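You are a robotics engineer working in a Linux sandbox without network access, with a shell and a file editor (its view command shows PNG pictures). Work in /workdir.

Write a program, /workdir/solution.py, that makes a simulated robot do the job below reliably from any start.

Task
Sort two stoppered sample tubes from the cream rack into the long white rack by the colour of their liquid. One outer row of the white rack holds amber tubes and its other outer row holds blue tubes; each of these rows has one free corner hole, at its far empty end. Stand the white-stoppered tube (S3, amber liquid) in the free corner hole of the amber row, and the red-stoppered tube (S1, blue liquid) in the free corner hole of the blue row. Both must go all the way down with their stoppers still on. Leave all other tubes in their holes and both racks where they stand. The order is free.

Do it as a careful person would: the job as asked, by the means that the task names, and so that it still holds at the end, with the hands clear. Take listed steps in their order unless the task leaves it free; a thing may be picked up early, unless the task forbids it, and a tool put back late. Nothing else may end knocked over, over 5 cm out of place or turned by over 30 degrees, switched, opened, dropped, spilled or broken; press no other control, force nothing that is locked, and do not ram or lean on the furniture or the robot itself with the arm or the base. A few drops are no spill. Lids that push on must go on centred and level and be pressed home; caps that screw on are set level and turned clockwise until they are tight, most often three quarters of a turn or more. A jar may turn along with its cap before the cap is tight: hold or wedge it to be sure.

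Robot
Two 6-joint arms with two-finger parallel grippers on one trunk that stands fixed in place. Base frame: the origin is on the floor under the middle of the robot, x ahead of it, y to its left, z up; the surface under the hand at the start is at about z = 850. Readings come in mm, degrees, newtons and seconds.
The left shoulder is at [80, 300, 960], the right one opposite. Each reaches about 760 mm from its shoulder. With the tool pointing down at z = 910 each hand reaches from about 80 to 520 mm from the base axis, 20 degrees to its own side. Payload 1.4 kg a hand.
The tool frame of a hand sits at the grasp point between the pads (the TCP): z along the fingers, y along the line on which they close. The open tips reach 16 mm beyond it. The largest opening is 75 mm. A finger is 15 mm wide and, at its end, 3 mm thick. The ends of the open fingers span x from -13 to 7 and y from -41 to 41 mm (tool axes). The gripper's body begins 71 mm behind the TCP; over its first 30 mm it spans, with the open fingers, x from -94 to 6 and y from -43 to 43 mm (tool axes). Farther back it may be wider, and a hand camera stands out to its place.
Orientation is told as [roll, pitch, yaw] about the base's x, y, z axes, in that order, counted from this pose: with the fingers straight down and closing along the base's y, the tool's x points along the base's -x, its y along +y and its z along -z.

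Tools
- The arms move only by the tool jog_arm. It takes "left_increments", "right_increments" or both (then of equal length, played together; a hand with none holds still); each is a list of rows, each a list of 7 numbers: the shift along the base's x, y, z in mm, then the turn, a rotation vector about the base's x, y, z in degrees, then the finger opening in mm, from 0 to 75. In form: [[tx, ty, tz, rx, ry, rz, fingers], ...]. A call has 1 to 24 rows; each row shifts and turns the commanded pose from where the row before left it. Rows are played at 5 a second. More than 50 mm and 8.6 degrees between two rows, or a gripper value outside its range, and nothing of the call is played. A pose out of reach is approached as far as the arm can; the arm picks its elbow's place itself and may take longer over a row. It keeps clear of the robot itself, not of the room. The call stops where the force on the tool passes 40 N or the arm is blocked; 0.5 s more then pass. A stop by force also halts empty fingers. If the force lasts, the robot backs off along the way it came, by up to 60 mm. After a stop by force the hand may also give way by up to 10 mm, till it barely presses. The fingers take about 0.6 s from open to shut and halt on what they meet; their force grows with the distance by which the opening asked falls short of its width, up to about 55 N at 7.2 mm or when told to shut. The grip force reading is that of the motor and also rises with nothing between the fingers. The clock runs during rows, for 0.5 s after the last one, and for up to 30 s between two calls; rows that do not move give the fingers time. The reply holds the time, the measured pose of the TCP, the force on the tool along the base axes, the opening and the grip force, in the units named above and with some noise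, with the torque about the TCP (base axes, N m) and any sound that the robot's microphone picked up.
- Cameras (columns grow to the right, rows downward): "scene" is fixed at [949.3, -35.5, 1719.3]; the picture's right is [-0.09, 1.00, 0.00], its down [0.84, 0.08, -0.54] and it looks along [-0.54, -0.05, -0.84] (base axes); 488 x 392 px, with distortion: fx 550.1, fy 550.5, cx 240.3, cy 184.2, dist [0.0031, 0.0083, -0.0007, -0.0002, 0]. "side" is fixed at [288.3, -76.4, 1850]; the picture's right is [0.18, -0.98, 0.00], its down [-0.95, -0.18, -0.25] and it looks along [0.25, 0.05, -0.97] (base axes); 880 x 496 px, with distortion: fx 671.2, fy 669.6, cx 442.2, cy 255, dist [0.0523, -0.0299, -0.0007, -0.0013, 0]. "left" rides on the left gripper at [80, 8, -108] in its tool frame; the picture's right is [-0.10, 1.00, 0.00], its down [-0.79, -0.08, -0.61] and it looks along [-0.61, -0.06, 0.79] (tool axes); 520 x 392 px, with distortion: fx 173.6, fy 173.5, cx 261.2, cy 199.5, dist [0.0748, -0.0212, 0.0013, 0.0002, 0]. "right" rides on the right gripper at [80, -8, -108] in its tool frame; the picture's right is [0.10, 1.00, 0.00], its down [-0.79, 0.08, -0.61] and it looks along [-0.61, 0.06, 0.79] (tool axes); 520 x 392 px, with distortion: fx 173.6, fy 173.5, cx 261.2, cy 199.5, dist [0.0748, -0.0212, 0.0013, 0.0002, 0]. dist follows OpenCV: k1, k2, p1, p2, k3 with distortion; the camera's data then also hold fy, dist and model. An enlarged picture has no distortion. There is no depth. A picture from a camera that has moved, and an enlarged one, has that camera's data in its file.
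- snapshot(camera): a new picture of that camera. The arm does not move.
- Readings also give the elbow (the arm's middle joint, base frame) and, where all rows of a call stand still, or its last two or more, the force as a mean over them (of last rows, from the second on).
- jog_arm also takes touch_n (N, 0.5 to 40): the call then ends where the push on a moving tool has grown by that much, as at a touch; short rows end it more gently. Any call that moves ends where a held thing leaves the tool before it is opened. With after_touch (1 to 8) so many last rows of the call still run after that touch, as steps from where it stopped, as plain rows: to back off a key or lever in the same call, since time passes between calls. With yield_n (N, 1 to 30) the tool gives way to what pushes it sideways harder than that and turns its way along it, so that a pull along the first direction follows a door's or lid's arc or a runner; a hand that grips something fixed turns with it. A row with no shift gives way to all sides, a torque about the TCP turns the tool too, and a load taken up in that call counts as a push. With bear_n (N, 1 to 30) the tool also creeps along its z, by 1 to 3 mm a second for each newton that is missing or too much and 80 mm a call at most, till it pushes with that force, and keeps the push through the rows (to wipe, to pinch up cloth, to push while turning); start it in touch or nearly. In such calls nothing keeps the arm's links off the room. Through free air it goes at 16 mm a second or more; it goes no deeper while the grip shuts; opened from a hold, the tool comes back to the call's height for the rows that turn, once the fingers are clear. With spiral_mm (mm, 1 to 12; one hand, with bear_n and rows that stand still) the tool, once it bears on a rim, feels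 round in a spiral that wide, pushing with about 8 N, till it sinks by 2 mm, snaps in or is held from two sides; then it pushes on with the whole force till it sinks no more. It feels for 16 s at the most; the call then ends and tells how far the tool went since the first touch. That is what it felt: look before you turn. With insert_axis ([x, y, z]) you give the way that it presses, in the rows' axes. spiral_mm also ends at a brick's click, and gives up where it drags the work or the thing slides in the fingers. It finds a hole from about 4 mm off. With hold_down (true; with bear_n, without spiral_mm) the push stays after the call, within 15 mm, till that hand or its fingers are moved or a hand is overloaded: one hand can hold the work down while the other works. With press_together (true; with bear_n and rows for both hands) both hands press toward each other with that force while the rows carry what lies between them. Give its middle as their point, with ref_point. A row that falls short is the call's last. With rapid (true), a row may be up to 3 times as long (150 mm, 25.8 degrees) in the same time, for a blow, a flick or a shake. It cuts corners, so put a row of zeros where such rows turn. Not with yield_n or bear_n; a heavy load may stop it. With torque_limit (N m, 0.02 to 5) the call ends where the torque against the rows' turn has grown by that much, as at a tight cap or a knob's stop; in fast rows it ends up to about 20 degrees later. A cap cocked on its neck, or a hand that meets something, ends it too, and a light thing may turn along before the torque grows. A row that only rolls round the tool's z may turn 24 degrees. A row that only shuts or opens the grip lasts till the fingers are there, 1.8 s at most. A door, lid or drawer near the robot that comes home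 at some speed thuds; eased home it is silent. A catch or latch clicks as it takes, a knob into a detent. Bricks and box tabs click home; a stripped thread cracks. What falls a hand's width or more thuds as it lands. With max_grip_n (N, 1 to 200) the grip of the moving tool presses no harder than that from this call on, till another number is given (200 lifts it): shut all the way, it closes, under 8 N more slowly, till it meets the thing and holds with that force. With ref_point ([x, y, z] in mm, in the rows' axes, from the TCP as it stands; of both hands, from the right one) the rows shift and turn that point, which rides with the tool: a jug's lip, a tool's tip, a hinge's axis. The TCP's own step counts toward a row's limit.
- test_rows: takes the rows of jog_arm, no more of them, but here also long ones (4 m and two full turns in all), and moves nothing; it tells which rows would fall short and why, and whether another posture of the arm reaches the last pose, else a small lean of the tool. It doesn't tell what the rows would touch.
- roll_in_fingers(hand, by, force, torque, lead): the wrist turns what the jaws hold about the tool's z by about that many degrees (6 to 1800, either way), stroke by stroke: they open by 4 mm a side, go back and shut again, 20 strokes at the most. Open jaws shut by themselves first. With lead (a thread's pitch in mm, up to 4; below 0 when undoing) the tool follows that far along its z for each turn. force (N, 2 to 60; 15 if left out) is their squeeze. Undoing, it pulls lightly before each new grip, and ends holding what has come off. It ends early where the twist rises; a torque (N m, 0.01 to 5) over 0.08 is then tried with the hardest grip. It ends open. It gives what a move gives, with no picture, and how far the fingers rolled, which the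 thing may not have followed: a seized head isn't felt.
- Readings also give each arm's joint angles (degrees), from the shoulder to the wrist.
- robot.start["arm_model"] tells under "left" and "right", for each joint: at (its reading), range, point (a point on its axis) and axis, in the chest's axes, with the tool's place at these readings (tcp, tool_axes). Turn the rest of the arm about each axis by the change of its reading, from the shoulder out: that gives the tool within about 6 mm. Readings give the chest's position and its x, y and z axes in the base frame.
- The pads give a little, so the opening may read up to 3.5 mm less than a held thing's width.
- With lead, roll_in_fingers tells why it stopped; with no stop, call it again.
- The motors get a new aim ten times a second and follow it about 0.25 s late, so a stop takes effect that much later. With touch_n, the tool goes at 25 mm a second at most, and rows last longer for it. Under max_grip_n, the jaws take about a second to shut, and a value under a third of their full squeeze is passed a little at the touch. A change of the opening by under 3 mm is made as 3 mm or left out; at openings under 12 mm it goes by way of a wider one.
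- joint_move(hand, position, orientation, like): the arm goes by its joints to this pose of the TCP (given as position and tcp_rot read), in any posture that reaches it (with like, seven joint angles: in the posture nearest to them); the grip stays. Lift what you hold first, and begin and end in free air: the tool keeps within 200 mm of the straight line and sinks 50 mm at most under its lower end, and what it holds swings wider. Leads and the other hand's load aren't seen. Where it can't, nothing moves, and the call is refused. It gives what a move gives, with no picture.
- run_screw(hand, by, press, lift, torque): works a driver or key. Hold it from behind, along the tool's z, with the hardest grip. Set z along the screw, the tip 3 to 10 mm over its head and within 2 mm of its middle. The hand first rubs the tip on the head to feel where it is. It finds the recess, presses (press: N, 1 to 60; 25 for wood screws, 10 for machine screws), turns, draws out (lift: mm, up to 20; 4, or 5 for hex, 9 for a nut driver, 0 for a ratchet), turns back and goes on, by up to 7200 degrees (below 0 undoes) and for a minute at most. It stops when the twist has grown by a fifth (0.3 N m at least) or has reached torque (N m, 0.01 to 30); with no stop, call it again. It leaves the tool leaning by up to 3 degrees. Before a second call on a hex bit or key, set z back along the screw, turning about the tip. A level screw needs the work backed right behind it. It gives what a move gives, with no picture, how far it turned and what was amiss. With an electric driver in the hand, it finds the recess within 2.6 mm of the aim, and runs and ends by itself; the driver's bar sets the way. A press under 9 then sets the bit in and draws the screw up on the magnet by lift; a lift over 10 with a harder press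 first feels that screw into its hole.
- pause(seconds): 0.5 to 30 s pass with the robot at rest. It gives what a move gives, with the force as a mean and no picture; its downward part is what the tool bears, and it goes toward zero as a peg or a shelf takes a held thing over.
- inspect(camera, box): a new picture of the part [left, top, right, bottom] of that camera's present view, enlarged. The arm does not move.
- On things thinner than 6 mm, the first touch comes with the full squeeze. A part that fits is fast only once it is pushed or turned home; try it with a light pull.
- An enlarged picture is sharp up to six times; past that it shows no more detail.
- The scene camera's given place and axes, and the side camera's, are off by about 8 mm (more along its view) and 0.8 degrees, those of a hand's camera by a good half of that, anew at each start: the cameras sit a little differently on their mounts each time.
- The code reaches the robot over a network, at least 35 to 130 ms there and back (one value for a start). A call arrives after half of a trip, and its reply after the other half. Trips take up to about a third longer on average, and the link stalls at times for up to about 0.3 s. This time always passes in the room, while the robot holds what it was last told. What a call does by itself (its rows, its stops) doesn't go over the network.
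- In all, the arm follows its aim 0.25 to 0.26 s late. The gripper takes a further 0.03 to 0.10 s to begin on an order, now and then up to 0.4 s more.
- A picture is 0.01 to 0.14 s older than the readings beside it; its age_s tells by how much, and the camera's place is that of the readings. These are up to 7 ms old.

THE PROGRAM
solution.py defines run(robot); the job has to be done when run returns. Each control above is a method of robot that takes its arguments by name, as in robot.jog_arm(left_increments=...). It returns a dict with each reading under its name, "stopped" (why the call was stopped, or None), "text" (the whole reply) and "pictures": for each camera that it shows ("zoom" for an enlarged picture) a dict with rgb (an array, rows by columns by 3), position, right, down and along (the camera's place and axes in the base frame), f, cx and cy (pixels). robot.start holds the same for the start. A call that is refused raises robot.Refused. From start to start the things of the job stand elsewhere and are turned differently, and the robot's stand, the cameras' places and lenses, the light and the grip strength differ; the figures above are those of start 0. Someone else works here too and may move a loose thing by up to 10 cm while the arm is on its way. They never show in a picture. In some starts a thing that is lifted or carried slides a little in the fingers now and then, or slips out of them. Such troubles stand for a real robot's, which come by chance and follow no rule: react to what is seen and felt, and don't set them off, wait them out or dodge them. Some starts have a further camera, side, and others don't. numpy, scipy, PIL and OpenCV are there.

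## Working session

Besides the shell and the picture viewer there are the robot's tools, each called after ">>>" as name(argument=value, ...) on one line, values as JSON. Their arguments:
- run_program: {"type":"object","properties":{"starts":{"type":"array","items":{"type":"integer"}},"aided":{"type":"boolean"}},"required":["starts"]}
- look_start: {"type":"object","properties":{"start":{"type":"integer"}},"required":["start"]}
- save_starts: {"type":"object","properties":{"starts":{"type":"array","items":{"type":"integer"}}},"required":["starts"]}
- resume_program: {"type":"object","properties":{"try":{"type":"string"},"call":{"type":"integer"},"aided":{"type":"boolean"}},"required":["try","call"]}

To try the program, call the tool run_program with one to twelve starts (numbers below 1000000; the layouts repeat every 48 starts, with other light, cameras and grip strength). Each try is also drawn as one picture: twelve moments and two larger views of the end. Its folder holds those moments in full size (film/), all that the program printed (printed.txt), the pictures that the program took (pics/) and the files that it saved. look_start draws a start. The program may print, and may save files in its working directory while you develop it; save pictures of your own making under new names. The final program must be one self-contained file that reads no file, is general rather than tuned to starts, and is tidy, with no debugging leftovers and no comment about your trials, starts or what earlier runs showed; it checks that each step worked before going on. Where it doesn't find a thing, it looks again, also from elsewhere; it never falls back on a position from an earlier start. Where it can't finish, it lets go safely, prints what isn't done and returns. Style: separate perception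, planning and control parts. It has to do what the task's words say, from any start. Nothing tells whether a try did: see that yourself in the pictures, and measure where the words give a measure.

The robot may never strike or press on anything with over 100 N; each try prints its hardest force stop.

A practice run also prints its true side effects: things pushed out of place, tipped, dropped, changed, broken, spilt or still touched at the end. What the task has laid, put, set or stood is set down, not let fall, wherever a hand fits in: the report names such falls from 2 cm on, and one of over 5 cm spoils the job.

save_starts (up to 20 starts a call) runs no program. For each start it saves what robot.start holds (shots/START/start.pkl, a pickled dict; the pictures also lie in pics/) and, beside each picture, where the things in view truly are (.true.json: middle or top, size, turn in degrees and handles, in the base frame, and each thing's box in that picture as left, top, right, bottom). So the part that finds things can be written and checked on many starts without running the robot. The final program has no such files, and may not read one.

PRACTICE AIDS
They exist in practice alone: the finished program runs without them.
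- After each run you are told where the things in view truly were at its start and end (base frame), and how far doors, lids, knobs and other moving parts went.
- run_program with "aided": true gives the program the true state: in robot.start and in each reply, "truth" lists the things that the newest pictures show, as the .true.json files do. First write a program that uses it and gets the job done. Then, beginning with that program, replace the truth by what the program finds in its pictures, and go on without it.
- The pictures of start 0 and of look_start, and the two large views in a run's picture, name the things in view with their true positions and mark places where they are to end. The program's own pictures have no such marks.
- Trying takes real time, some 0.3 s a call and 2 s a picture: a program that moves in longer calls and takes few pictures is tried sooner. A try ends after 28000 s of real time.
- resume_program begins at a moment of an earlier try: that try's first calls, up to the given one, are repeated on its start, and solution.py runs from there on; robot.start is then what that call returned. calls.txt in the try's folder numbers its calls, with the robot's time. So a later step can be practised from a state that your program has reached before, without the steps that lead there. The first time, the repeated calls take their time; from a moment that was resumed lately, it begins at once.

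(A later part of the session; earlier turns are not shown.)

>>> run_program(starts=[7,12,0,30,13,1,2,3,6,8,9,10], aided=true)

```text
start 7: the program ran to its end; ended at 129 s after 128 calls; force stops 0; side effects: spilled 30 ml or g; sample is still touched; something was spilt; picture: runs/032_start7/film.png
truly, at the start (base frame, mm): sample tube middle [437.0, 405.0, 905.0], turned -90.0 degrees; white rack back row hole 15 top [647.0, 45.0, 887.0], turned -90.0 degrees; sample tube middle [437.0, 457.0, 905.0], turned -90.0 degrees; white rack front row hole 1 top [581.0, 257.0, 887.0], turned -90.0 degrees; tube stopper middle [437.0, 457.0, 957.0], turned -90.0 degrees; glass test tube middle [462.0, 430.0, 905.0], turned -90.0 degrees; tube stopper middle [437.0, 405.0, 957.0], turned -90.0 degrees; cream tube rack middle [450.0, 391.0, 881.0], turned -90.0 degrees; controller power switch middle [637.0, -544.0, 913.0], turned to -9.0 degrees (shut -9.0, open 9.0); glass test tube middle [462.0, 379.0, 905.0], turned -90.0 degrees; blank tube middle [437.0, 327.0, 905.0], turned -90.0 degrees; vortex mixer speed dial middle [578.0, 648.0, 883.0], turned to 0.0 degrees (shut 0.0, open 140.0); controller test button middle [635.0, -609.0, 909.0], slid to -0.0 (shut 0.0, open 2.0); vortex mixer mode dial middle [578.0, 703.0, 883.0], turned to 50.0 degrees (shut 0.0, open 100.0); glass test tube middle [583.0, 45.0, 937.0], turned -90.0 degrees; glass test tube middle [583.0, 60.0, 937.0], turned -90.0 degrees
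truly, at the end (base frame, mm): sample tube middle [435.0, 404.0, 905.0], turned -89.0 degrees; white rack back row hole 15 top [647.0, 45.0, 887.0], turned -90.0 degrees; sample tube middle [582.0, 257.0, 964.0], turned -115.0 degrees; white rack front row hole 1 top [582.0, 257.0, 887.0], turned -90.0 degrees; tube stopper middle [582.0, 257.0, 1016.0], turned -115.0 degrees; glass test tube middle [646.0, 255.0, 937.0], turned -72.0 degrees; glass test tube middle [646.0, 243.0, 937.0], turned -72.0 degrees; glass test tube middle [646.0, 231.0, 937.0], turned -72.0 degrees; glass test tube middle [647.0, 212.0, 937.0], turned -77.0 degrees; glass test tube middle [647.0, 195.0, 937.0], turned -90.0 degrees; glass test tube middle [646.0, 180.0, 937.0], turned -108.0 degrees; glass test tube middle [581.0, 137.0, 938.0], turned -108.0 degrees; glass test tube middle [648.0, 164.0, 938.0], turned -114.0 degrees; glass test tube middle [648.0, 149.0, 937.0], turned -89.0 degrees; glass test tube middle [581.0, 122.0, 937.0], turned -107.0 degrees; white test tube rack middle [614.0, 160.0, 908.0], turned -90.0 degrees
truly, parts that move: controller power switch turns from -9 (shut) to 9 (open) degrees: -9 at the start, -9 to -9 on the way, -9 at the end; vortex mixer speed dial turns from 0 (shut) to 140 (open) degrees: 0 at the start, 0 to 0 on the way, 0 at the end; controller test button slides from 0 (shut) to 2 (open) mm: -0 at the start, -0 to -0 on the way, -0 at the end; vortex mixer mode dial turns from 0 (shut) to 100 (open) degrees: 50 at the start, 50 to 50 on the way, 50 at the end; vortex mixer cup slides from 0 (shut) to 3 (open) mm: -0 at the start, -0 to -0 on the way, -0 at the end; colorimeter power switch turns from -9 (shut) to 9 (open) degrees: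 -9 at the start, -9 to -9 on the way, -9 at the end
    if len(BAD)>1: raise SystemError('blow-up?')
                   ^^^^^^^^^^^^^^^^^^^^^^^^^^^^^
SystemError: blow-up?

start 12: the program ran to its end; ended at 501 s after 467 calls; force stops 0; side effects: none; picture: runs/032_start12/film.png
truly, at the start (base frame, mm): sample tube middle [487.0, 251.0, 905.0], turned -90.0 degrees; white rack back row hole 15 top [697.0, -109.0, 887.0], turned -90.0 degrees; sample tube middle [487.0, 303.0, 905.0], turned -90.0 degrees; white rack front row hole 1 top [631.0, 103.0, 887.0], turned -90.0 degrees; tube stopper middle [487.0, 303.0, 957.0], turned -90.0 degrees; tube stopper middle [487.0, 251.0, 957.0], turned -90.0 degrees; cream tube rack middle [500.0, 237.0, 881.0], turned -90.0 degrees; glass test tube middle [512.0, 276.0, 905.0], turned -90.0 degrees; glass test tube middle [512.0, 225.0, 905.0], turned -90.0 degrees; blank tube middle [487.0, 173.0, 905.0], turned -90.0 degrees; glass test tube middle [633.0, -109.0, 937.0], turned -90.0 degrees; glass test tube middle [633.0, -94.0, 937.0], turned -90.0 degrees; glass test tube middle [633.0, -79.0, 937.0], turned -90.0 degrees; glass test tube middle [633.0, -64.0, 937.0], turned -90.0 degrees; glass test tube middle [632.0, -48.0, 937.0], turned -90.0 degrees; glass test tube middle [632.0, -33.0, 937.0], turned -90.0 degrees
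truly, at the end (base frame, mm): sample tube middle [698.0, -110.0, 937.0], turned -127.0 degrees; white rack back row hole 15 top [697.0, -109.0, 887.0], turned -90.0 degrees; sample tube middle [632.0, 103.0, 937.0], turned -99.0 degrees; white rack front row hole 1 top [631.0, 103.0, 887.0], turned -90.0 degrees; vortex mixer speed dial middle [628.0, 598.0, 883.0], turned to 0.0 degrees (shut 0.0, open 140.0); vortex mixer mode dial middle [628.0, 653.0, 883.0], turned to 50.0 degrees (shut 0.0, open 100.0); glass test tube middle [633.0, -109.0, 937.0], turned -90.0 degrees; tube stopper middle [698.0, -110.0, 989.0], turned -127.0 degrees; glass test tube middle [633.0, -94.0, 937.0], turned -90.0 degrees; controller power switch middle [687.0, -594.0, 913.0], turned to -9.0 degrees (shut -9.0, open 9.0); glass test tube middle [633.0, -79.0, 937.0], turned -90.0 degrees; glass test tube middle [507.0, 278.0, 905.0], turned -88.0 degrees; vortex mixer cup middle [727.0, 625.0, 951.0], slid to -0.0 (shut 0.0, open 3.0); glass test tube middle [633.0, -63.0, 937.0], turned -90.0 degrees; colorimeter power switch middle [629.0, 780.0, 881.0], turned to -9.0 degrees (shut -9.0, open 9.0); colorimeter filter dial middle [664.0, 784.0, 921.0], turned to 0.0 degrees (shut 0.0, open 110.0)
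truly, parts that move: vortex mixer speed dial turns from 0 (shut) to 140 (open) degrees: 0 at the start, 0 to 0 on the way, 0 at the end; vortex mixer mode dial turns from 0 (shut) to 100 (open) degrees: 50 at the start, 50 to 50 on the way, 50 at the end; controller power switch turns from -9 (shut) to 9 (open) degrees: -9 at the start, -9 to -9 on the way, -9 at the end; vortex mixer cup slides from 0 (shut) to 3 (open) mm: -0 at the start, -0 to -0 on the way, -0 at the end; colorimeter power switch turns from -9 (shut) to 9 (open) degrees: -9 at the start, -9 to -9 on the way, -9 at the end; colorimeter filter dial turns from 0 (shut) to 110 (open) degrees: 0 at the start, 0 to 0 on the way, 0 at the end
the right camera doesn't see the white rack where it should be
S3 (amber, white stopper) isn't seen all the way down in its hole
a sample isn't seen in either rack
a sample isn't seen in either rack
a sample isn't seen in either rack
S1 (blue, red stopper) is in its hole
S3 (amber, white stopper) is NOT in its hole

start 0: the program ran to its end; ended at 138 s after 156 calls; force stops 0; side effects: spilled 24 ml or g; sample is still touched; something was spilt; picture: runs/032_start0/film.png
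truly, at the start (base frame, mm): sample tube middle [487.0, 111.0, 905.0], turned -90.0 degrees; white rack back row hole 15 top [697.0, -249.0, 887.0], turned -90.0 degrees; sample tube middle [487.0, 163.0, 905.0], turned -90.0 degrees; white rack front row hole 1 top [631.0, -37.0, 887.0], turned -90.0 degrees; tube stopper middle [487.0, 163.0, 957.0], turned -90.0 degrees; glass test tube middle [512.0, 136.0, 905.0], turned -90.0 degrees; tube stopper middle [487.0, 111.0, 957.0], turned -90.0 degrees; cream tube rack middle [500.0, 97.0, 881.0], turned -90.0 degrees; glass test tube middle [512.0, 85.0, 905.0], turned -90.0 degrees; glass test tube middle [633.0, -249.0, 937.0], turned -90.0 degrees; glass test tube middle [633.0, -234.0, 937.0], turned -90.0 degrees; glass test tube middle [633.0, -219.0, 937.0], turned -90.0 degrees; glass test tube middle [633.0, -204.0, 937.0], turned -90.0 degrees; glass test tube middle [632.0, -188.0, 937.0], turned -90.0 degrees; glass test tube middle [632.0, -173.0, 937.0], turned -90.0 degrees; glass test tube middle [632.0, -158.0, 937.0], turned -90.0 degrees
truly, at the end (base frame, mm): sample tube middle [485.0, 111.0, 905.0], turned -89.0 degrees; white rack back row hole 15 top [697.0, -250.0, 887.0], turned -90.0 degrees; sample tube middle [632.0, -37.0, 980.0], turned -111.0 degrees; white rack front row hole 1 top [631.0, -37.0, 887.0], turned -90.0 degrees; tube stopper middle [632.0, -37.0, 1032.0], turned -111.0 degrees; glass test tube middle [696.0, -36.0, 937.0], turned -107.0 degrees; glass test tube middle [695.0, -54.0, 937.0], turned -72.0 degrees; glass test tube middle [696.0, -68.0, 940.0], turned -108.0 degrees; glass test tube middle [697.0, -81.0, 938.0], turned -72.0 degrees; glass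 test tube middle [696.0, -96.0, 938.0], turned -126.0 degrees; glass test tube middle [695.0, -115.0, 937.0], turned -72.0 degrees; glass test tube middle [696.0, -130.0, 937.0], turned -126.0 degrees; glass test tube middle [631.0, -161.0, 938.0], turned -73.0 degrees; glass test tube middle [695.0, -145.0, 937.0], turned -72.0 degrees; glass test tube middle [631.0, -176.0, 937.0], turned -72.0 degrees; white test tube rack middle [664.0, -134.0, 908.0], turned -90.0 degrees
truly, parts that move: vortex mixer speed dial turns from 0 (shut) to 140 (open) degrees: 0 at the start, 0 to 0 on the way, 0 at the end; vortex mixer mode dial turns from 0 (shut) to 100 (open) degrees: 50 at the start, 50 to 50 on the way, 50 at the end; vortex mixer cup slides from 0 (shut) to 3 (open) mm: -0 at the start, -0 to -0 on the way, -0 at the end; colorimeter power switch turns from -9 (shut) to 9 (open) degrees: -9 at the start, -9 to -9 on the way, -9 at the end; colorimeter filter dial turns from 0 (shut) to 110 (open) degrees: 0 at the start, 0 to 0 on the way, 0 at the end
    if len(BAD)>1: raise SystemError('blow-up?')
                   ^^^^^^^^^^^^^^^^^^^^^^^^^^^^^
SystemError: blow-up?

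start 30: the program ran to its end; ended at 216 s after 242 calls; force stops 0; side effects: spilled 22 ml or g; sample is still touched; sample/cap is still touched; something was spilt; picture: runs/032_start30/film.png
truly, at the start (base frame, mm): sample tube middle [437.0, 339.0, 905.0], turned -90.0 degrees; white rack back row hole 15 top [647.0, -21.0, 887.0], turned -90.0 degrees; sample tube middle [437.0, 391.0, 905.0], turned -90.0 degrees; white rack front row hole 1 top [581.0, 191.0, 887.0], turned -90.0 degrees; tube stopper middle [437.0, 391.0, 957.0], turned -90.0 degrees; glass test tube middle [583.0, -21.0, 937.0], turned -90.0 degrees; glass test tube middle [462.0, 364.0, 905.0], turned -90.0 degrees; glass test tube middle [583.0, -6.0, 937.0], turned -90.0 degrees; tube stopper middle [437.0, 339.0, 957.0], turned -90.0 degrees; vortex mixer speed dial middle [578.0, 598.0, 883.0], turned to 0.0 degrees (shut 0.0, open 140.0); vortex mixer mode dial middle [578.0, 653.0, 883.0], turned to 50.0 degrees (shut 0.0, open 100.0); cream tube rack middle [450.0, 325.0, 881.0], turned -90.0 degrees; glass test tube middle [583.0, 9.0, 937.0], turned -90.0 degrees; glass test tube middle [583.0, 24.0, 937.0], turned -90.0 degrees; glass test tube middle [462.0, 313.0, 905.0], turned -90.0 degrees; controller power switch middle [637.0, -594.0, 913.0], turned to -9.0 degrees (shut -9.0, open 9.0)
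truly, at the end (base frame, mm): sample tube middle [646.0, -21.0, 957.0], turned -117.0 degrees; white rack back row hole 15 top [647.0, -22.0, 887.0], turned -90.0 degrees; sample tube middle [582.0, 191.0, 937.0], turned -126.0 degrees; white rack front row hole 1 top [581.0, 191.0, 887.0], turned -90.0 degrees; tube stopper middle [646.0, -21.0, 1008.0], turned -117.0 degrees; glass test tube middle [583.0, -8.0, 937.0], turned -104.0 degrees; glass test tube middle [580.0, -24.0, 937.0], turned -124.0 degrees; glass test tube middle [581.0, 9.0, 940.0], turned -108.0 degrees; glass test tube middle [582.0, 22.0, 937.0], turned -108.0 degrees; glass test tube middle [582.0, 39.0, 937.0], turned -72.0 degrees; glass test tube middle [582.0, 52.0, 937.0], turned -108.0 degrees; glass test tube middle [647.0, 84.0, 937.0], turned -120.0 degrees; glass test tube middle [581.0, 70.0, 937.0], turned -84.0 degrees; glass test tube middle [647.0, 102.0, 937.0], turned -72.0 degrees; white test tube rack middle [614.0, 94.0, 908.0], turned -90.0 degrees; glass test tube middle [646.0, 118.0, 937.0], turned -72.0 degrees
truly, parts that move: vortex mixer speed dial turns from 0 (shut) to 140 (open) degrees: 0 at the start, 0 to 0 on the way, 0 at the end; vortex mixer mode dial turns from 0 (shut) to 100 (open) degrees: 50 at the start, 50 to 50 on the way, 50 at the end; controller power switch turns from -9 (shut) to 9 (open) degrees: -9 at the start, -9 to -9 on the way, -9 at the end; vortex mixer cup slides from 0 (shut) to 3 (open) mm: -0 at the start, -0 to -0 on the way, -0 at the end; colorimeter power switch turns from -9 (shut) to 9 (open) degrees: -9 at the start, -9 to -9 on the way, -9 at the end; colorimeter filter dial turns from 0 (shut) to 110 (open) degrees: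 0 at the start, 0 to 0 on the way, 0 at the end
    if len(BAD)>1: raise SystemError('blow-up?')
                   ^^^^^^^^^^^^^^^^^^^^^^^^^^^^^
SystemError: blow-up?

start 13: the program ran to its end; ended at 394 s after 354 calls; force stops 0; side effects: none; picture: runs/032_start13/film.png
truly, at the start (base frame, mm): sample tube middle [366.0, 204.0, 905.0], turned -90.0 degrees; white rack back row hole 15 top [575.0, -156.0, 887.0], turned -90.0 degrees; sample tube middle [366.0, 256.0, 905.0], turned -90.0 degrees; white rack front row hole 1 top [509.0, 56.0, 887.0], turned -90.0 degrees; glass test tube middle [391.0, 229.0, 905.0], turned -90.0 degrees; tube stopper middle [366.0, 256.0, 957.0], turned -90.0 degrees; glass test tube middle [391.0, 178.0, 905.0], turned -90.0 degrees; cream tube rack middle [379.0, 190.0, 881.0], turned -90.0 degrees; tube stopper middle [366.0, 204.0, 957.0], turned -90.0 degrees; glass test tube middle [511.0, -156.0, 937.0], turned -90.0 degrees; glass test tube middle [511.0, -141.0, 937.0], turned -90.0 degrees; glass test tube middle [511.0, -126.0, 937.0], turned -90.0 degrees; blank tube middle [366.0, 126.0, 905.0], turned -90.0 degrees; glass test tube middle [511.0, -111.0, 937.0], turned -90.0 degrees; glass test tube middle [510.0, -95.0, 937.0], turned -90.0 degrees; glass test tube middle [510.0, -80.0, 937.0], turned -90.0 degrees
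truly, at the end (base frame, mm): sample tube middle [574.0, -156.0, 937.0], turned -136.0 degrees; white rack back row hole 15 top [575.0, -156.0, 887.0], turned -90.0 degrees; sample tube middle [510.0, 56.0, 937.0], turned -92.0 degrees; white rack front row hole 1 top [509.0, 56.0, 887.0], turned -90.0 degrees; tube stopper middle [575.0, -155.0, 989.0], turned -136.0 degrees; glass test tube middle [511.0, -156.0, 937.0], turned -90.0 degrees; glass test tube middle [511.0, -141.0, 937.0], turned -90.0 degrees; glass test tube middle [511.0, -126.0, 937.0], turned -90.0 degrees; glass test tube middle [511.0, -111.0, 937.0], turned -90.0 degrees; vortex mixer speed dial middle [578.0, 598.0, 883.0], turned to 0.0 degrees (shut 0.0, open 140.0); glass test tube middle [510.0, -95.0, 937.0], turned -90.0 degrees; vortex mixer mode dial middle [578.0, 653.0, 883.0], turned to 50.0 degrees (shut 0.0, open 100.0); controller power switch middle [637.0, -594.0, 913.0], turned to -9.0 degrees (shut -9.0, open 9.0); glass test tube middle [510.0, -80.0, 937.0], turned -90.0 degrees; vortex mixer cup middle [677.0, 625.0, 951.0], slid to -0.0 (shut 0.0, open 3.0); glass test tube middle [510.0, -65.0, 937.0], turned -90.0 degrees
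truly, parts that move: vortex mixer speed dial turns from 0 (shut) to 140 (open) degrees: 0 at the start, 0 to 0 on the way, 0 at the end; vortex mixer mode dial turns from 0 (shut) to 100 (open) degrees: 50 at the start, 50 to 50 on the way, 50 at the end; controller power switch turns from -9 (shut) to 9 (open) degrees: -9 at the start, -9 to -9 on the way, -9 at the end; vortex mixer cup slides from 0 (shut) to 3 (open) mm: -0 at the start, -0 to -0 on the way, -0 at the end
S3 (amber, white stopper) isn't seen all the way down in its hole
a sample isn't seen in either rack
a sample isn't seen in either rack
a sample isn't seen in either rack
a sample isn't seen in either rack
S1 (blue, red stopper) is in its hole
S3 (amber, white stopper) is NOT in its hole

start 1: the program ran to its end; ended at 463 s after 489 calls; force stops 0; side effects: spilled 43 ml or g; something was spilt; picture: runs/032_start1/film.png
truly, at the start (base frame, mm): sample tube middle [559.0, 204.0, 905.0], turned -90.0 degrees; white rack back row hole 15 top [769.0, -156.0, 887.0], turned -90.0 degrees; sample tube middle [559.0, 256.0, 905.0], turned -90.0 degrees; white rack front row hole 1 top [703.0, 56.0, 887.0], turned -90.0 degrees; tube stopper middle [559.0, 256.0, 957.0], turned -90.0 degrees; glass test tube middle [584.0, 229.0, 905.0], turned -90.0 degrees; tube stopper middle [559.0, 204.0, 957.0], turned -90.0 degrees; cream tube rack middle [572.0, 190.0, 881.0], turned -90.0 degrees; glass test tube middle [584.0, 178.0, 905.0], turned -90.0 degrees; blank tube middle [559.0, 126.0, 905.0], turned -90.0 degrees; glass test tube middle [705.0, -156.0, 937.0], turned -90.0 degrees; glass test tube middle [705.0, -141.0, 937.0], turned -90.0 degrees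; vortex mixer speed dial middle [578.0, 598.0, 883.0], turned to 0.0 degrees (shut 0.0, open 140.0); glass test tube middle [705.0, -126.0, 937.0], turned -90.0 degrees; glass test tube middle [705.0, -111.0, 937.0], turned -90.0 degrees; glass test tube middle [704.0, -95.0, 937.0], turned -90.0 degrees
truly, at the end (base frame, mm): sample tube middle [768.0, -156.0, 937.0], turned -116.0 degrees; white rack back row hole 15 top [768.0, -156.0, 887.0], turned -90.0 degrees; sample tube middle [703.0, 57.0, 937.0], turned -89.0 degrees; white rack front row hole 1 top [703.0, 57.0, 887.0], turned -90.0 degrees; vortex mixer speed dial middle [578.0, 598.0, 883.0], turned to 0.0 degrees (shut 0.0, open 140.0); vortex mixer mode dial middle [578.0, 653.0, 883.0], turned to 50.0 degrees (shut 0.0, open 100.0); vortex mixer cup middle [677.0, 625.0, 951.0], slid to -0.0 (shut 0.0, open 3.0); controller power switch middle [637.0, -594.0, 913.0], turned to -9.0 degrees (shut -9.0, open 9.0); vortex mixer middle [665.0, 625.0, 893.0], turned -90.0 degrees; colorimeter filter dial middle [614.0, 784.0, 921.0], turned to 0.0 degrees (shut 0.0, open 110.0); glass test tube middle [704.0, -152.0, 943.0], turned -108.0 degrees; glass test tube middle [702.0, -144.0, 937.0], turned -107.0 degrees; tube stopper middle [767.0, -157.0, 989.0], turned -116.0 degrees; glass test tube middle [703.0, -129.0, 936.0], turned -54.0 degrees; controller test button middle [635.0, -659.0, 909.0], slid to -0.0 (shut 0.0, open 2.0); glass test tube middle [704.0, -107.0, 937.0], turned -90.0 degrees
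truly, parts that move: vortex mixer speed dial turns from 0 (shut) to 140 (open) degrees: 0 at the start, 0 to 0 on the way, 0 at the end; vortex mixer mode dial turns from 0 (shut) to 100 (open) degrees: 50 at the start, 50 to 50 on the way, 50 at the end; vortex mixer cup slides from 0 (shut) to 3 (open) mm: -0 at the start, -0 to -0 on the way, -0 at the end; controller power switch turns from -9 (shut) to 9 (open) degrees: -9 at the start, -9 to -9 on the way, -9 at the end; colorimeter filter dial turns from 0 (shut) to 110 (open) degrees: 0 at the start, 0 to 0 on the way, 0 at the end; controller test button slides from 0 (shut) to 2 (open) mm: -0 at the start, -0 to -0 on the way, -0 at the end; colorimeter power switch turns from -9 (shut) to 9 (open) degrees: -9 at the start, -9 to -9 on the way, -9 at the end
the right camera doesn't see the white rack where it should be
the right camera doesn't see the white rack where it should be
the right camera doesn't see the white rack where it should be
the right camera doesn't see the white rack where it should be
S3 (amber, white stopper) isn't seen all the way down in its hole
S1 (blue, red stopper) is in its hole
S3 (amber, white stopper) is NOT in its hole

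start 2: the program ran to its end; ended at 239 s after 266 calls; force stops 0; side effects: spilled 24 ml or g; sample is still touched; something was spilt; picture: runs/032_start2/film.png
truly, at the start (base frame, mm): sample tube middle [437.0, 247.0, 905.0], turned -90.0 degrees; white rack back row hole 15 top [647.0, -114.0, 887.0], turned -90.0 degrees; sample tube middle [437.0, 299.0, 905.0], turned -90.0 degrees; white rack front row hole 1 top [581.0, 98.0, 887.0], turned -90.0 degrees; tube stopper middle [437.0, 299.0, 957.0], turned -90.0 degrees; tube stopper middle [437.0, 247.0, 957.0], turned -90.0 degrees; glass test tube middle [462.0, 272.0, 905.0], turned -90.0 degrees; cream tube rack middle [450.0, 233.0, 881.0], turned -90.0 degrees; glass test tube middle [462.0, 221.0, 905.0], turned -90.0 degrees; blank tube middle [437.0, 169.0, 905.0], turned -90.0 degrees; glass test tube middle [583.0, -114.0, 937.0], turned -90.0 degrees; glass test tube middle [583.0, -99.0, 937.0], turned -90.0 degrees; glass test tube middle [583.0, -84.0, 937.0], turned -90.0 degrees; glass test tube middle [583.0, -69.0, 937.0], turned -90.0 degrees; glass test tube middle [582.0, -53.0, 937.0], turned -90.0 degrees; glass test tube middle [582.0, -38.0, 937.0], turned -90.0 degrees
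truly, at the end (base frame, mm): sample tube middle [647.0, -114.0, 969.0], turned -118.0 degrees; white rack back row hole 15 top [647.0, -114.0, 887.0], turned -90.0 degrees; sample tube middle [581.0, 98.0, 937.0], turned -84.0 degrees; white rack front row hole 1 top [581.0, 98.0, 887.0], turned -90.0 degrees; tube stopper middle [647.0, -114.0, 1021.0], turned -118.0 degrees; glass test tube middle [581.0, -114.0, 937.0], turned -55.0 degrees; glass test tube middle [582.0, -97.0, 937.0], turned -72.0 degrees; glass test tube middle [582.0, -84.0, 940.0], turned -69.0 degrees; glass test tube middle [582.0, -72.0, 938.0], turned -107.0 degrees; glass test tube middle [582.0, -58.0, 937.0], turned -108.0 degrees; glass test tube middle [582.0, -44.0, 937.0], turned -90.0 degrees; glass test tube middle [582.0, -26.0, 938.0], turned -108.0 degrees; glass test tube middle [647.0, -10.0, 937.0], turned -90.0 degrees; glass test tube middle [647.0, 9.0, 937.0], turned -90.0 degrees; white test tube rack middle [614.0, 1.0, 908.0], turned -90.0 degrees; glass test tube middle [647.0, 24.0, 937.0], turned -72.0 degrees
truly, parts that move: vortex mixer speed dial turns from 0 (shut) to 140 (open) degrees: 0 at the start, 0 to 0 on the way, 0 at the end; vortex mixer mode dial turns from 0 (shut) to 100 (open) degrees: 50 at the start, 50 to 50 on the way, 50 at the end; vortex mixer cup slides from 0 (shut) to 3 (open) mm: -0 at the start, -0 to -0 on the way, -0 at the end; controller power switch turns from -9 (shut) to 9 (open) degrees: -9 at the start, -9 to -9 on the way, -9 at the end; colorimeter filter dial turns from 0 (shut) to 110 (open) degrees: 0 at the start, 0 to 0 on the way, 0 at the end
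    if len(BAD)>1: raise SystemError('blow-up?')
                   ^^^^^^^^^^^^^^^^^^^^^^^^^^^^^
SystemError: blow-up?

start 3: the program ran to its end; ended at 222 s after 236 calls; force stops 0; side effects: spilled 20 ml or g; sample is still touched; something was spilt; picture: runs/032_start3/film.png
truly, at the start (base frame, mm): sample tube middle [533.0, 204.0, 905.0], turned -90.0 degrees; white rack back row hole 15 top [743.0, -156.0, 887.0], turned -90.0 degrees; sample tube middle [533.0, 256.0, 905.0], turned -90.0 degrees; white rack front row hole 1 top [677.0, 56.0, 887.0], turned -90.0 degrees; tube stopper middle [533.0, 256.0, 957.0], turned -90.0 degrees; glass test tube middle [558.0, 229.0, 905.0], turned -90.0 degrees; tube stopper middle [533.0, 204.0, 957.0], turned -90.0 degrees; cream tube rack middle [546.0, 190.0, 881.0], turned -90.0 degrees; glass test tube middle [558.0, 178.0, 905.0], turned -90.0 degrees; blank tube middle [533.0, 126.0, 905.0], turned -90.0 degrees; glass test tube middle [679.0, -156.0, 937.0], turned -90.0 degrees; glass test tube middle [679.0, -141.0, 937.0], turned -90.0 degrees; glass test tube middle [679.0, -126.0, 937.0], turned -90.0 degrees; glass test tube middle [679.0, -111.0, 937.0], turned -90.0 degrees; vortex mixer speed dial middle [578.0, 598.0, 883.0], turned to 0.0 degrees (shut 0.0, open 140.0); glass test tube middle [678.0, -95.0, 937.0], turned -90.0 degrees
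truly, at the end (base frame, mm): sample tube middle [741.0, -157.0, 968.0], turned -118.0 degrees; white rack back row hole 15 top [742.0, -157.0, 887.0], turned -90.0 degrees; sample tube middle [677.0, 56.0, 937.0], turned -114.0 degrees; white rack front row hole 1 top [677.0, 56.0, 887.0], turned -90.0 degrees; tube stopper middle [741.0, -157.0, 1020.0], turned -118.0 degrees; glass test tube middle [676.0, -157.0, 937.0], turned -64.0 degrees; glass test tube middle [677.0, -139.0, 937.0], turned -108.0 degrees; glass test tube middle [677.0, -127.0, 938.0], turned -72.0 degrees; glass test tube middle [677.0, -109.0, 939.0], turned -108.0 degrees; glass test tube middle [677.0, -96.0, 938.0], turned -108.0 degrees; glass test tube middle [677.0, -78.0, 938.0], turned -126.0 degrees; glass test tube middle [677.0, -63.0, 938.0], turned -105.0 degrees; glass test tube middle [742.0, -48.0, 937.0], turned -108.0 degrees; glass test tube middle [741.0, -31.0, 938.0], turned -90.0 degrees; glass test tube middle [743.0, -20.0, 937.0], turned -76.0 degrees; white test tube rack middle [709.0, -41.0, 908.0], turned -90.0 degrees
truly, parts that move: vortex mixer speed dial turns from 0 (shut) to 140 (open) degrees: 0 at the start, 0 to 0 on the way, 0 at the end; vortex mixer mode dial turns from 0 (shut) to 100 (open) degrees: 50 at the start, 50 to 50 on the way, 50 at the end; vortex mixer cup slides from 0 (shut) to 3 (open) mm: -0 at the start, -0 to -0 on the way, -0 at the end; controller power switch turns from -9 (shut) to 9 (open) degrees: -9 at the start, -9 to -9 on the way, -9 at the end; colorimeter filter dial turns from 0 (shut) to 110 (open) degrees: 0 at the start, 0 to 0 on the way, 0 at the end; colorimeter power switch turns from -9 (shut) to 9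 (open) degrees: -9 at the start, -9 to -9 on the way, -9 at the end
    if len(BAD)>1: raise SystemError('blow-up?')
                   ^^^^^^^^^^^^^^^^^^^^^^^^^^^^^
SystemError: blow-up?

start 6: the program ran to its end; ended at 434 s after 410 calls; force stops 0; side effects: none; picture: runs/032_start6/film.png
truly, at the start (base frame, mm): sample tube middle [437.0, 277.0, 905.0], turned -90.0 degrees; white rack back row hole 15 top [647.0, -83.0, 887.0], turned -90.0 degrees; sample tube middle [437.0, 329.0, 905.0], turned -90.0 degrees; white rack front row hole 1 top [581.0, 129.0, 887.0], turned -90.0 degrees; cream tube rack middle [450.0, 263.0, 881.0], turned -90.0 degrees; tube stopper middle [437.0, 277.0, 957.0], turned -90.0 degrees; tube stopper middle [437.0, 329.0, 957.0], turned -90.0 degrees; glass test tube middle [462.0, 302.0, 905.0], turned -90.0 degrees; glass test tube middle [462.0, 251.0, 905.0], turned -90.0 degrees; blank tube middle [437.0, 199.0, 905.0], turned -90.0 degrees; glass test tube middle [583.0, -83.0, 937.0], turned -90.0 degrees; glass test tube middle [583.0, -68.0, 937.0], turned -90.0 degrees; glass test tube middle [583.0, -53.0, 937.0], turned -90.0 degrees; glass test tube middle [583.0, -38.0, 937.0], turned -90.0 degrees; glass test tube middle [582.0, -22.0, 937.0], turned -90.0 degrees; glass test tube middle [582.0, -7.0, 937.0], turned -90.0 degrees
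truly, at the end (base frame, mm): sample tube middle [647.0, -84.0, 937.0], turned -131.0 degrees; white rack back row hole 15 top [647.0, -83.0, 887.0], turned -90.0 degrees; sample tube middle [582.0, 130.0, 937.0], turned -118.0 degrees; white rack front row hole 1 top [581.0, 129.0, 887.0], turned -90.0 degrees; vortex mixer speed dial middle [578.0, 548.0, 883.0], turned to 0.0 degrees (shut 0.0, open 140.0); vortex mixer mode dial middle [578.0, 603.0, 883.0], turned to 50.0 degrees (shut 0.0, open 100.0); vortex mixer cup middle [677.0, 575.0, 951.0], slid to -0.0 (shut 0.0, open 3.0); colorimeter filter dial middle [614.0, 734.0, 921.0], turned to 0.0 degrees (shut 0.0, open 110.0); colorimeter power switch middle [579.0, 730.0, 881.0], turned to -9.0 degrees (shut -9.0, open 9.0); glass test tube middle [459.0, 302.0, 905.0], turned -89.0 degrees; tube stopper middle [648.0, -84.0, 989.0], turned -131.0 degrees; glass test tube middle [583.0, -83.0, 937.0], turned -90.0 degrees; vortex mixer middle [665.0, 575.0, 893.0], turned -90.0 degrees; glass test tube middle [583.0, -68.0, 937.0], turned -90.0 degrees; controller power switch middle [637.0, -644.0, 913.0], turned to -9.0 degrees (shut -9.0, open 9.0); colorimeter read button middle [610.0, 789.0, 912.0], slid to -0.0 (shut 0.0, open 2.0)
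truly, parts that move: vortex mixer speed dial turns from 0 (shut) to 140 (open) degrees: 0 at the start, 0 to 0 on the way, 0 at the end; vortex mixer mode dial turns from 0 (shut) to 100 (open) degrees: 50 at the start, 50 to 50 on the way, 50 at the end; vortex mixer cup slides from 0 (shut) to 3 (open) mm: -0 at the start, -0 to -0 on the way, -0 at the end; colorimeter filter dial turns from 0 (shut) to 110 (open) degrees: 0 at the start, 0 to 0 on the way, 0 at the end; colorimeter power switch turns from -9 (shut) to 9 (open) degrees: -9 at the start, -9 to -9 on the way, -9 at the end; colorimeter read button slides from 0 (shut) to 2 (open) mm: -0 at the start, -0 to -0 on the way, -0 at the end; controller power switch turns from -9 (shut) to 9 (open) degrees: -9 at the start, -9 to -9 on the way, -9 at the end
S3 (amber, white stopper) isn't seen all the way down in its hole
a sample isn't seen in either rack
a sample isn't seen in either rack
a sample isn't seen in either rack
a sample isn't seen in either rack
S1 (blue, red stopper) is in its hole
S3 (amber, white stopper) is NOT in its hole

start 8: the program ran to its end; ended at 218 s after 229 calls; force stops 0; side effects: spilled 29 ml or g; sample is still touched; something was spilt; picture: runs/032_start8/film.png
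truly, at the start (base frame, mm): sample tube middle [437.0, 156.0, 905.0], turned -90.0 degrees; white rack back row hole 15 top [647.0, -204.0, 887.0], turned -90.0 degrees; sample tube middle [437.0, 208.0, 905.0], turned -90.0 degrees; white rack front row hole 1 top [581.0, 8.0, 887.0], turned -90.0 degrees; tube stopper middle [437.0, 208.0, 957.0], turned -90.0 degrees; glass test tube middle [462.0, 181.0, 905.0], turned -90.0 degrees; tube stopper middle [437.0, 156.0, 957.0], turned -90.0 degrees; cream tube rack middle [450.0, 142.0, 881.0], turned -90.0 degrees; glass test tube middle [462.0, 130.0, 905.0], turned -90.0 degrees; glass test tube middle [583.0, -204.0, 937.0], turned -90.0 degrees; glass test tube middle [583.0, -189.0, 937.0], turned -90.0 degrees; blank tube middle [437.0, 78.0, 905.0], turned -90.0 degrees; glass test tube middle [583.0, -174.0, 937.0], turned -90.0 degrees; glass test tube middle [583.0, -159.0, 937.0], turned -90.0 degrees; glass test tube middle [582.0, -143.0, 937.0], turned -90.0 degrees; glass test tube middle [582.0, -128.0, 937.0], turned -90.0 degrees
truly, at the end (base frame, mm): sample tube middle [646.0, -204.0, 969.0], turned -131.0 degrees; white rack back row hole 15 top [647.0, -204.0, 887.0], turned -90.0 degrees; sample tube middle [581.0, 9.0, 937.0], turned -94.0 degrees; white rack front row hole 1 top [581.0, 8.0, 887.0], turned -90.0 degrees; tube stopper middle [646.0, -204.0, 1021.0], turned -131.0 degrees; glass test tube middle [582.0, -205.0, 937.0], turned -101.0 degrees; glass test tube middle [581.0, -186.0, 938.0], turned -72.0 degrees; glass test tube middle [582.0, -173.0, 937.0], turned -71.0 degrees; glass test tube middle [582.0, -160.0, 940.0], turned -108.0 degrees; glass test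 tube middle [581.0, -145.0, 937.0], turned -72.0 degrees; glass test tube middle [583.0, -124.0, 937.0], turned -90.0 degrees; glass test tube middle [581.0, -113.0, 938.0], turned -104.0 degrees; glass test tube middle [647.0, -99.0, 939.0], turned -108.0 degrees; glass test tube middle [647.0, -85.0, 937.0], turned -71.0 degrees; glass test tube middle [646.0, -70.0, 937.0], turned -90.0 degrees; white test tube rack middle [614.0, -89.0, 908.0], turned -90.0 degrees
truly, parts that move: vortex mixer speed dial turns from 0 (shut) to 140 (open) degrees: 0 at the start, 0 to 0 on the way, 0 at the end; vortex mixer mode dial turns from 0 (shut) to 100 (open) degrees: 50 at the start, 50 to 50 on the way, 50 at the end; controller power switch turns from -9 (shut) to 9 (open) degrees: -9 at the start, -9 to -9 on the way, -9 at the end; vortex mixer cup slides from 0 (shut) to 3 (open) mm: -0 at the start, -0 to -0 on the way, -0 at the end; controller test button slides from 0 (shut) to 2 (open) mm: -0 at the start, -0 to -0 on the way, -0 at the end
    if len(BAD)>1: raise SystemError('blow-up?')
                   ^^^^^^^^^^^^^^^^^^^^^^^^^^^^^
SystemError: blow-up?

start 9: the program ran to its end; ended at 136 s after 142 calls; force stops 0; side effects: spilled 36 ml or g; sample is still touched; something was spilt; picture: runs/032_start9/film.png
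truly, at the start (base frame, mm): sample tube middle [383.0, 154.0, 905.0], turned -90.0 degrees; white rack back row hole 15 top [592.0, -206.0, 887.0], turned -90.0 degrees; sample tube middle [383.0, 206.0, 905.0], turned -90.0 degrees; white rack front row hole 1 top [526.0, 6.0, 887.0], turned -90.0 degrees; tube stopper middle [383.0, 206.0, 957.0], turned -90.0 degrees; glass test tube middle [408.0, 179.0, 905.0], turned -90.0 degrees; cream tube rack middle [396.0, 140.0, 881.0], turned -90.0 degrees; tube stopper middle [383.0, 154.0, 957.0], turned -90.0 degrees; glass test tube middle [528.0, -206.0, 937.0], turned -90.0 degrees; glass test tube middle [408.0, 128.0, 905.0], turned -90.0 degrees; glass test tube middle [528.0, -191.0, 937.0], turned -90.0 degrees; glass test tube middle [528.0, -176.0, 937.0], turned -90.0 degrees; glass test tube middle [528.0, -161.0, 937.0], turned -90.0 degrees; glass test tube middle [527.0, -145.0, 937.0], turned -90.0 degrees; glass test tube middle [527.0, -130.0, 937.0], turned -90.0 degrees; blank tube middle [383.0, 76.0, 905.0], turned -90.0 degrees
truly, at the end (base frame, mm): sample tube middle [379.0, 153.0, 905.0], turned -89.0 degrees; white rack back row hole 15 top [592.0, -207.0, 887.0], turned -90.0 degrees; sample tube middle [527.0, 5.0, 963.0], turned -129.0 degrees; white rack front row hole 1 top [527.0, 6.0, 887.0], turned -90.0 degrees; tube stopper middle [527.0, 6.0, 1015.0], turned -129.0 degrees; glass test tube middle [592.0, 7.0, 937.0], turned -107.0 degrees; glass test tube middle [592.0, -6.0, 938.0], turned -72.0 degrees; glass test tube middle [592.0, -21.0, 937.0], turned -90.0 degrees; glass test tube middle [591.0, -35.0, 937.0], turned -72.0 degrees; glass test tube middle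 [594.0, -53.0, 937.0], turned -90.0 degrees; glass test tube middle [592.0, -67.0, 937.0], turned -126.0 degrees; glass test tube middle [593.0, -83.0, 938.0], turned -90.0 degrees; glass test tube middle [527.0, -114.0, 939.0], turned -90.0 degrees; glass test tube middle [591.0, -97.0, 937.0], turned -90.0 degrees; white test tube rack middle [559.0, -91.0, 908.0], turned -90.0 degrees; glass test tube middle [526.0, -132.0, 937.0], turned -90.0 degrees
truly, parts that move: vortex mixer speed dial turns from 0 (shut) to 140 (open) degrees: 0 at the start, 0 to 0 on the way, 0 at the end; vortex mixer mode dial turns from 0 (shut) to 100 (open) degrees: 50 at the start, 50 to 50 on the way, 50 at the end; vortex mixer cup slides from 0 (shut) to 3 (open) mm: -0 at the start, -0 to -0 on the way, -0 at the end; colorimeter filter dial turns from 0 (shut) to 110 (open) degrees: 0 at the start, 0 to 0 on the way, 0 at the end
    if len(BAD)>1: raise SystemError('blow-up?')
                   ^^^^^^^^^^^^^^^^^^^^^^^^^^^^^
SystemError: blow-up?

start 10: the program ran to its end; ended at 389 s after 373 calls; force stops 0; side effects: none; picture: runs/032_start10/film.png
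truly, at the start (base frame, mm): sample tube middle [437.0, 118.0, 905.0], turned -90.0 degrees; white rack back row hole 15 top [647.0, -243.0, 887.0], turned -90.0 degrees; sample tube middle [437.0, 170.0, 905.0], turned -90.0 degrees; white rack front row hole 1 top [581.0, -31.0, 887.0], turned -90.0 degrees; tube stopper middle [437.0, 170.0, 957.0], turned -90.0 degrees; glass test tube middle [462.0, 143.0, 905.0], turned -90.0 degrees; glass test tube middle [583.0, -243.0, 937.0], turned -90.0 degrees; tube stopper middle [437.0, 118.0, 957.0], turned -90.0 degrees; cream tube rack middle [450.0, 104.0, 881.0], turned -90.0 degrees; glass test tube middle [583.0, -228.0, 937.0], turned -90.0 degrees; glass test tube middle [583.0, -213.0, 937.0], turned -90.0 degrees; glass test tube middle [583.0, -198.0, 937.0], turned -90.0 degrees; glass test tube middle [462.0, 92.0, 905.0], turned -90.0 degrees; glass test tube middle [582.0, -182.0, 937.0], turned -90.0 degrees; glass test tube middle [582.0, -167.0, 937.0], turned -90.0 degrees; glass test tube middle [582.0, -152.0, 937.0], turned -90.0 degrees
truly, at the end (base frame, mm): sample tube middle [646.0, -243.0, 937.0], turned -132.0 degrees; white rack back row hole 15 top [647.0, -243.0, 887.0], turned -90.0 degrees; sample tube middle [581.0, -31.0, 937.0], turned -89.0 degrees; white rack front row hole 1 top [581.0, -31.0, 887.0], turned -90.0 degrees; tube stopper middle [646.0, -243.0, 989.0], turned -132.0 degrees; glass test tube middle [583.0, -243.0, 937.0], turned -90.0 degrees; glass test tube middle [583.0, -228.0, 937.0], turned -90.0 degrees; glass test tube middle [583.0, -213.0, 937.0], turned -90.0 degrees; glass test tube middle [583.0, -198.0, 937.0], turned -90.0 degrees; glass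 test tube middle [582.0, -182.0, 937.0], turned -90.0 degrees; vortex mixer speed dial middle [578.0, 598.0, 883.0], turned to 0.0 degrees (shut 0.0, open 140.0); glass test tube middle [582.0, -167.0, 937.0], turned -90.0 degrees; vortex mixer mode dial middle [578.0, 653.0, 883.0], turned to 50.0 degrees (shut 0.0, open 100.0); glass test tube middle [582.0, -152.0, 937.0], turned -90.0 degrees; vortex mixer cup middle [677.0, 625.0, 951.0], slid to -0.0 (shut 0.0, open 3.0); controller power switch middle [637.0, -594.0, 913.0], turned to -9.0 degrees (shut -9.0, open 9.0)
truly, parts that move: vortex mixer speed dial turns from 0 (shut) to 140 (open) degrees: 0 at the start, 0 to 0 on the way, 0 at the end; vortex mixer mode dial turns from 0 (shut) to 100 (open) degrees: 50 at the start, 50 to 50 on the way, 50 at the end; vortex mixer cup slides from 0 (shut) to 3 (open) mm: -0 at the start, -0 to -0 on the way, -0 at the end; controller power switch turns from -9 (shut) to 9 (open) degrees: -9 at the start, -9 to -9 on the way, -9 at the end
S3 (amber, white stopper) isn't seen all the way down in its hole
a sample isn't seen in either rack
a sample isn't seen in either rack
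a sample isn't seen in either rack
a sample isn't seen in either rack
S1 (blue, red stopper) is in its hole
S3 (amber, white stopper) is NOT in its hole
```

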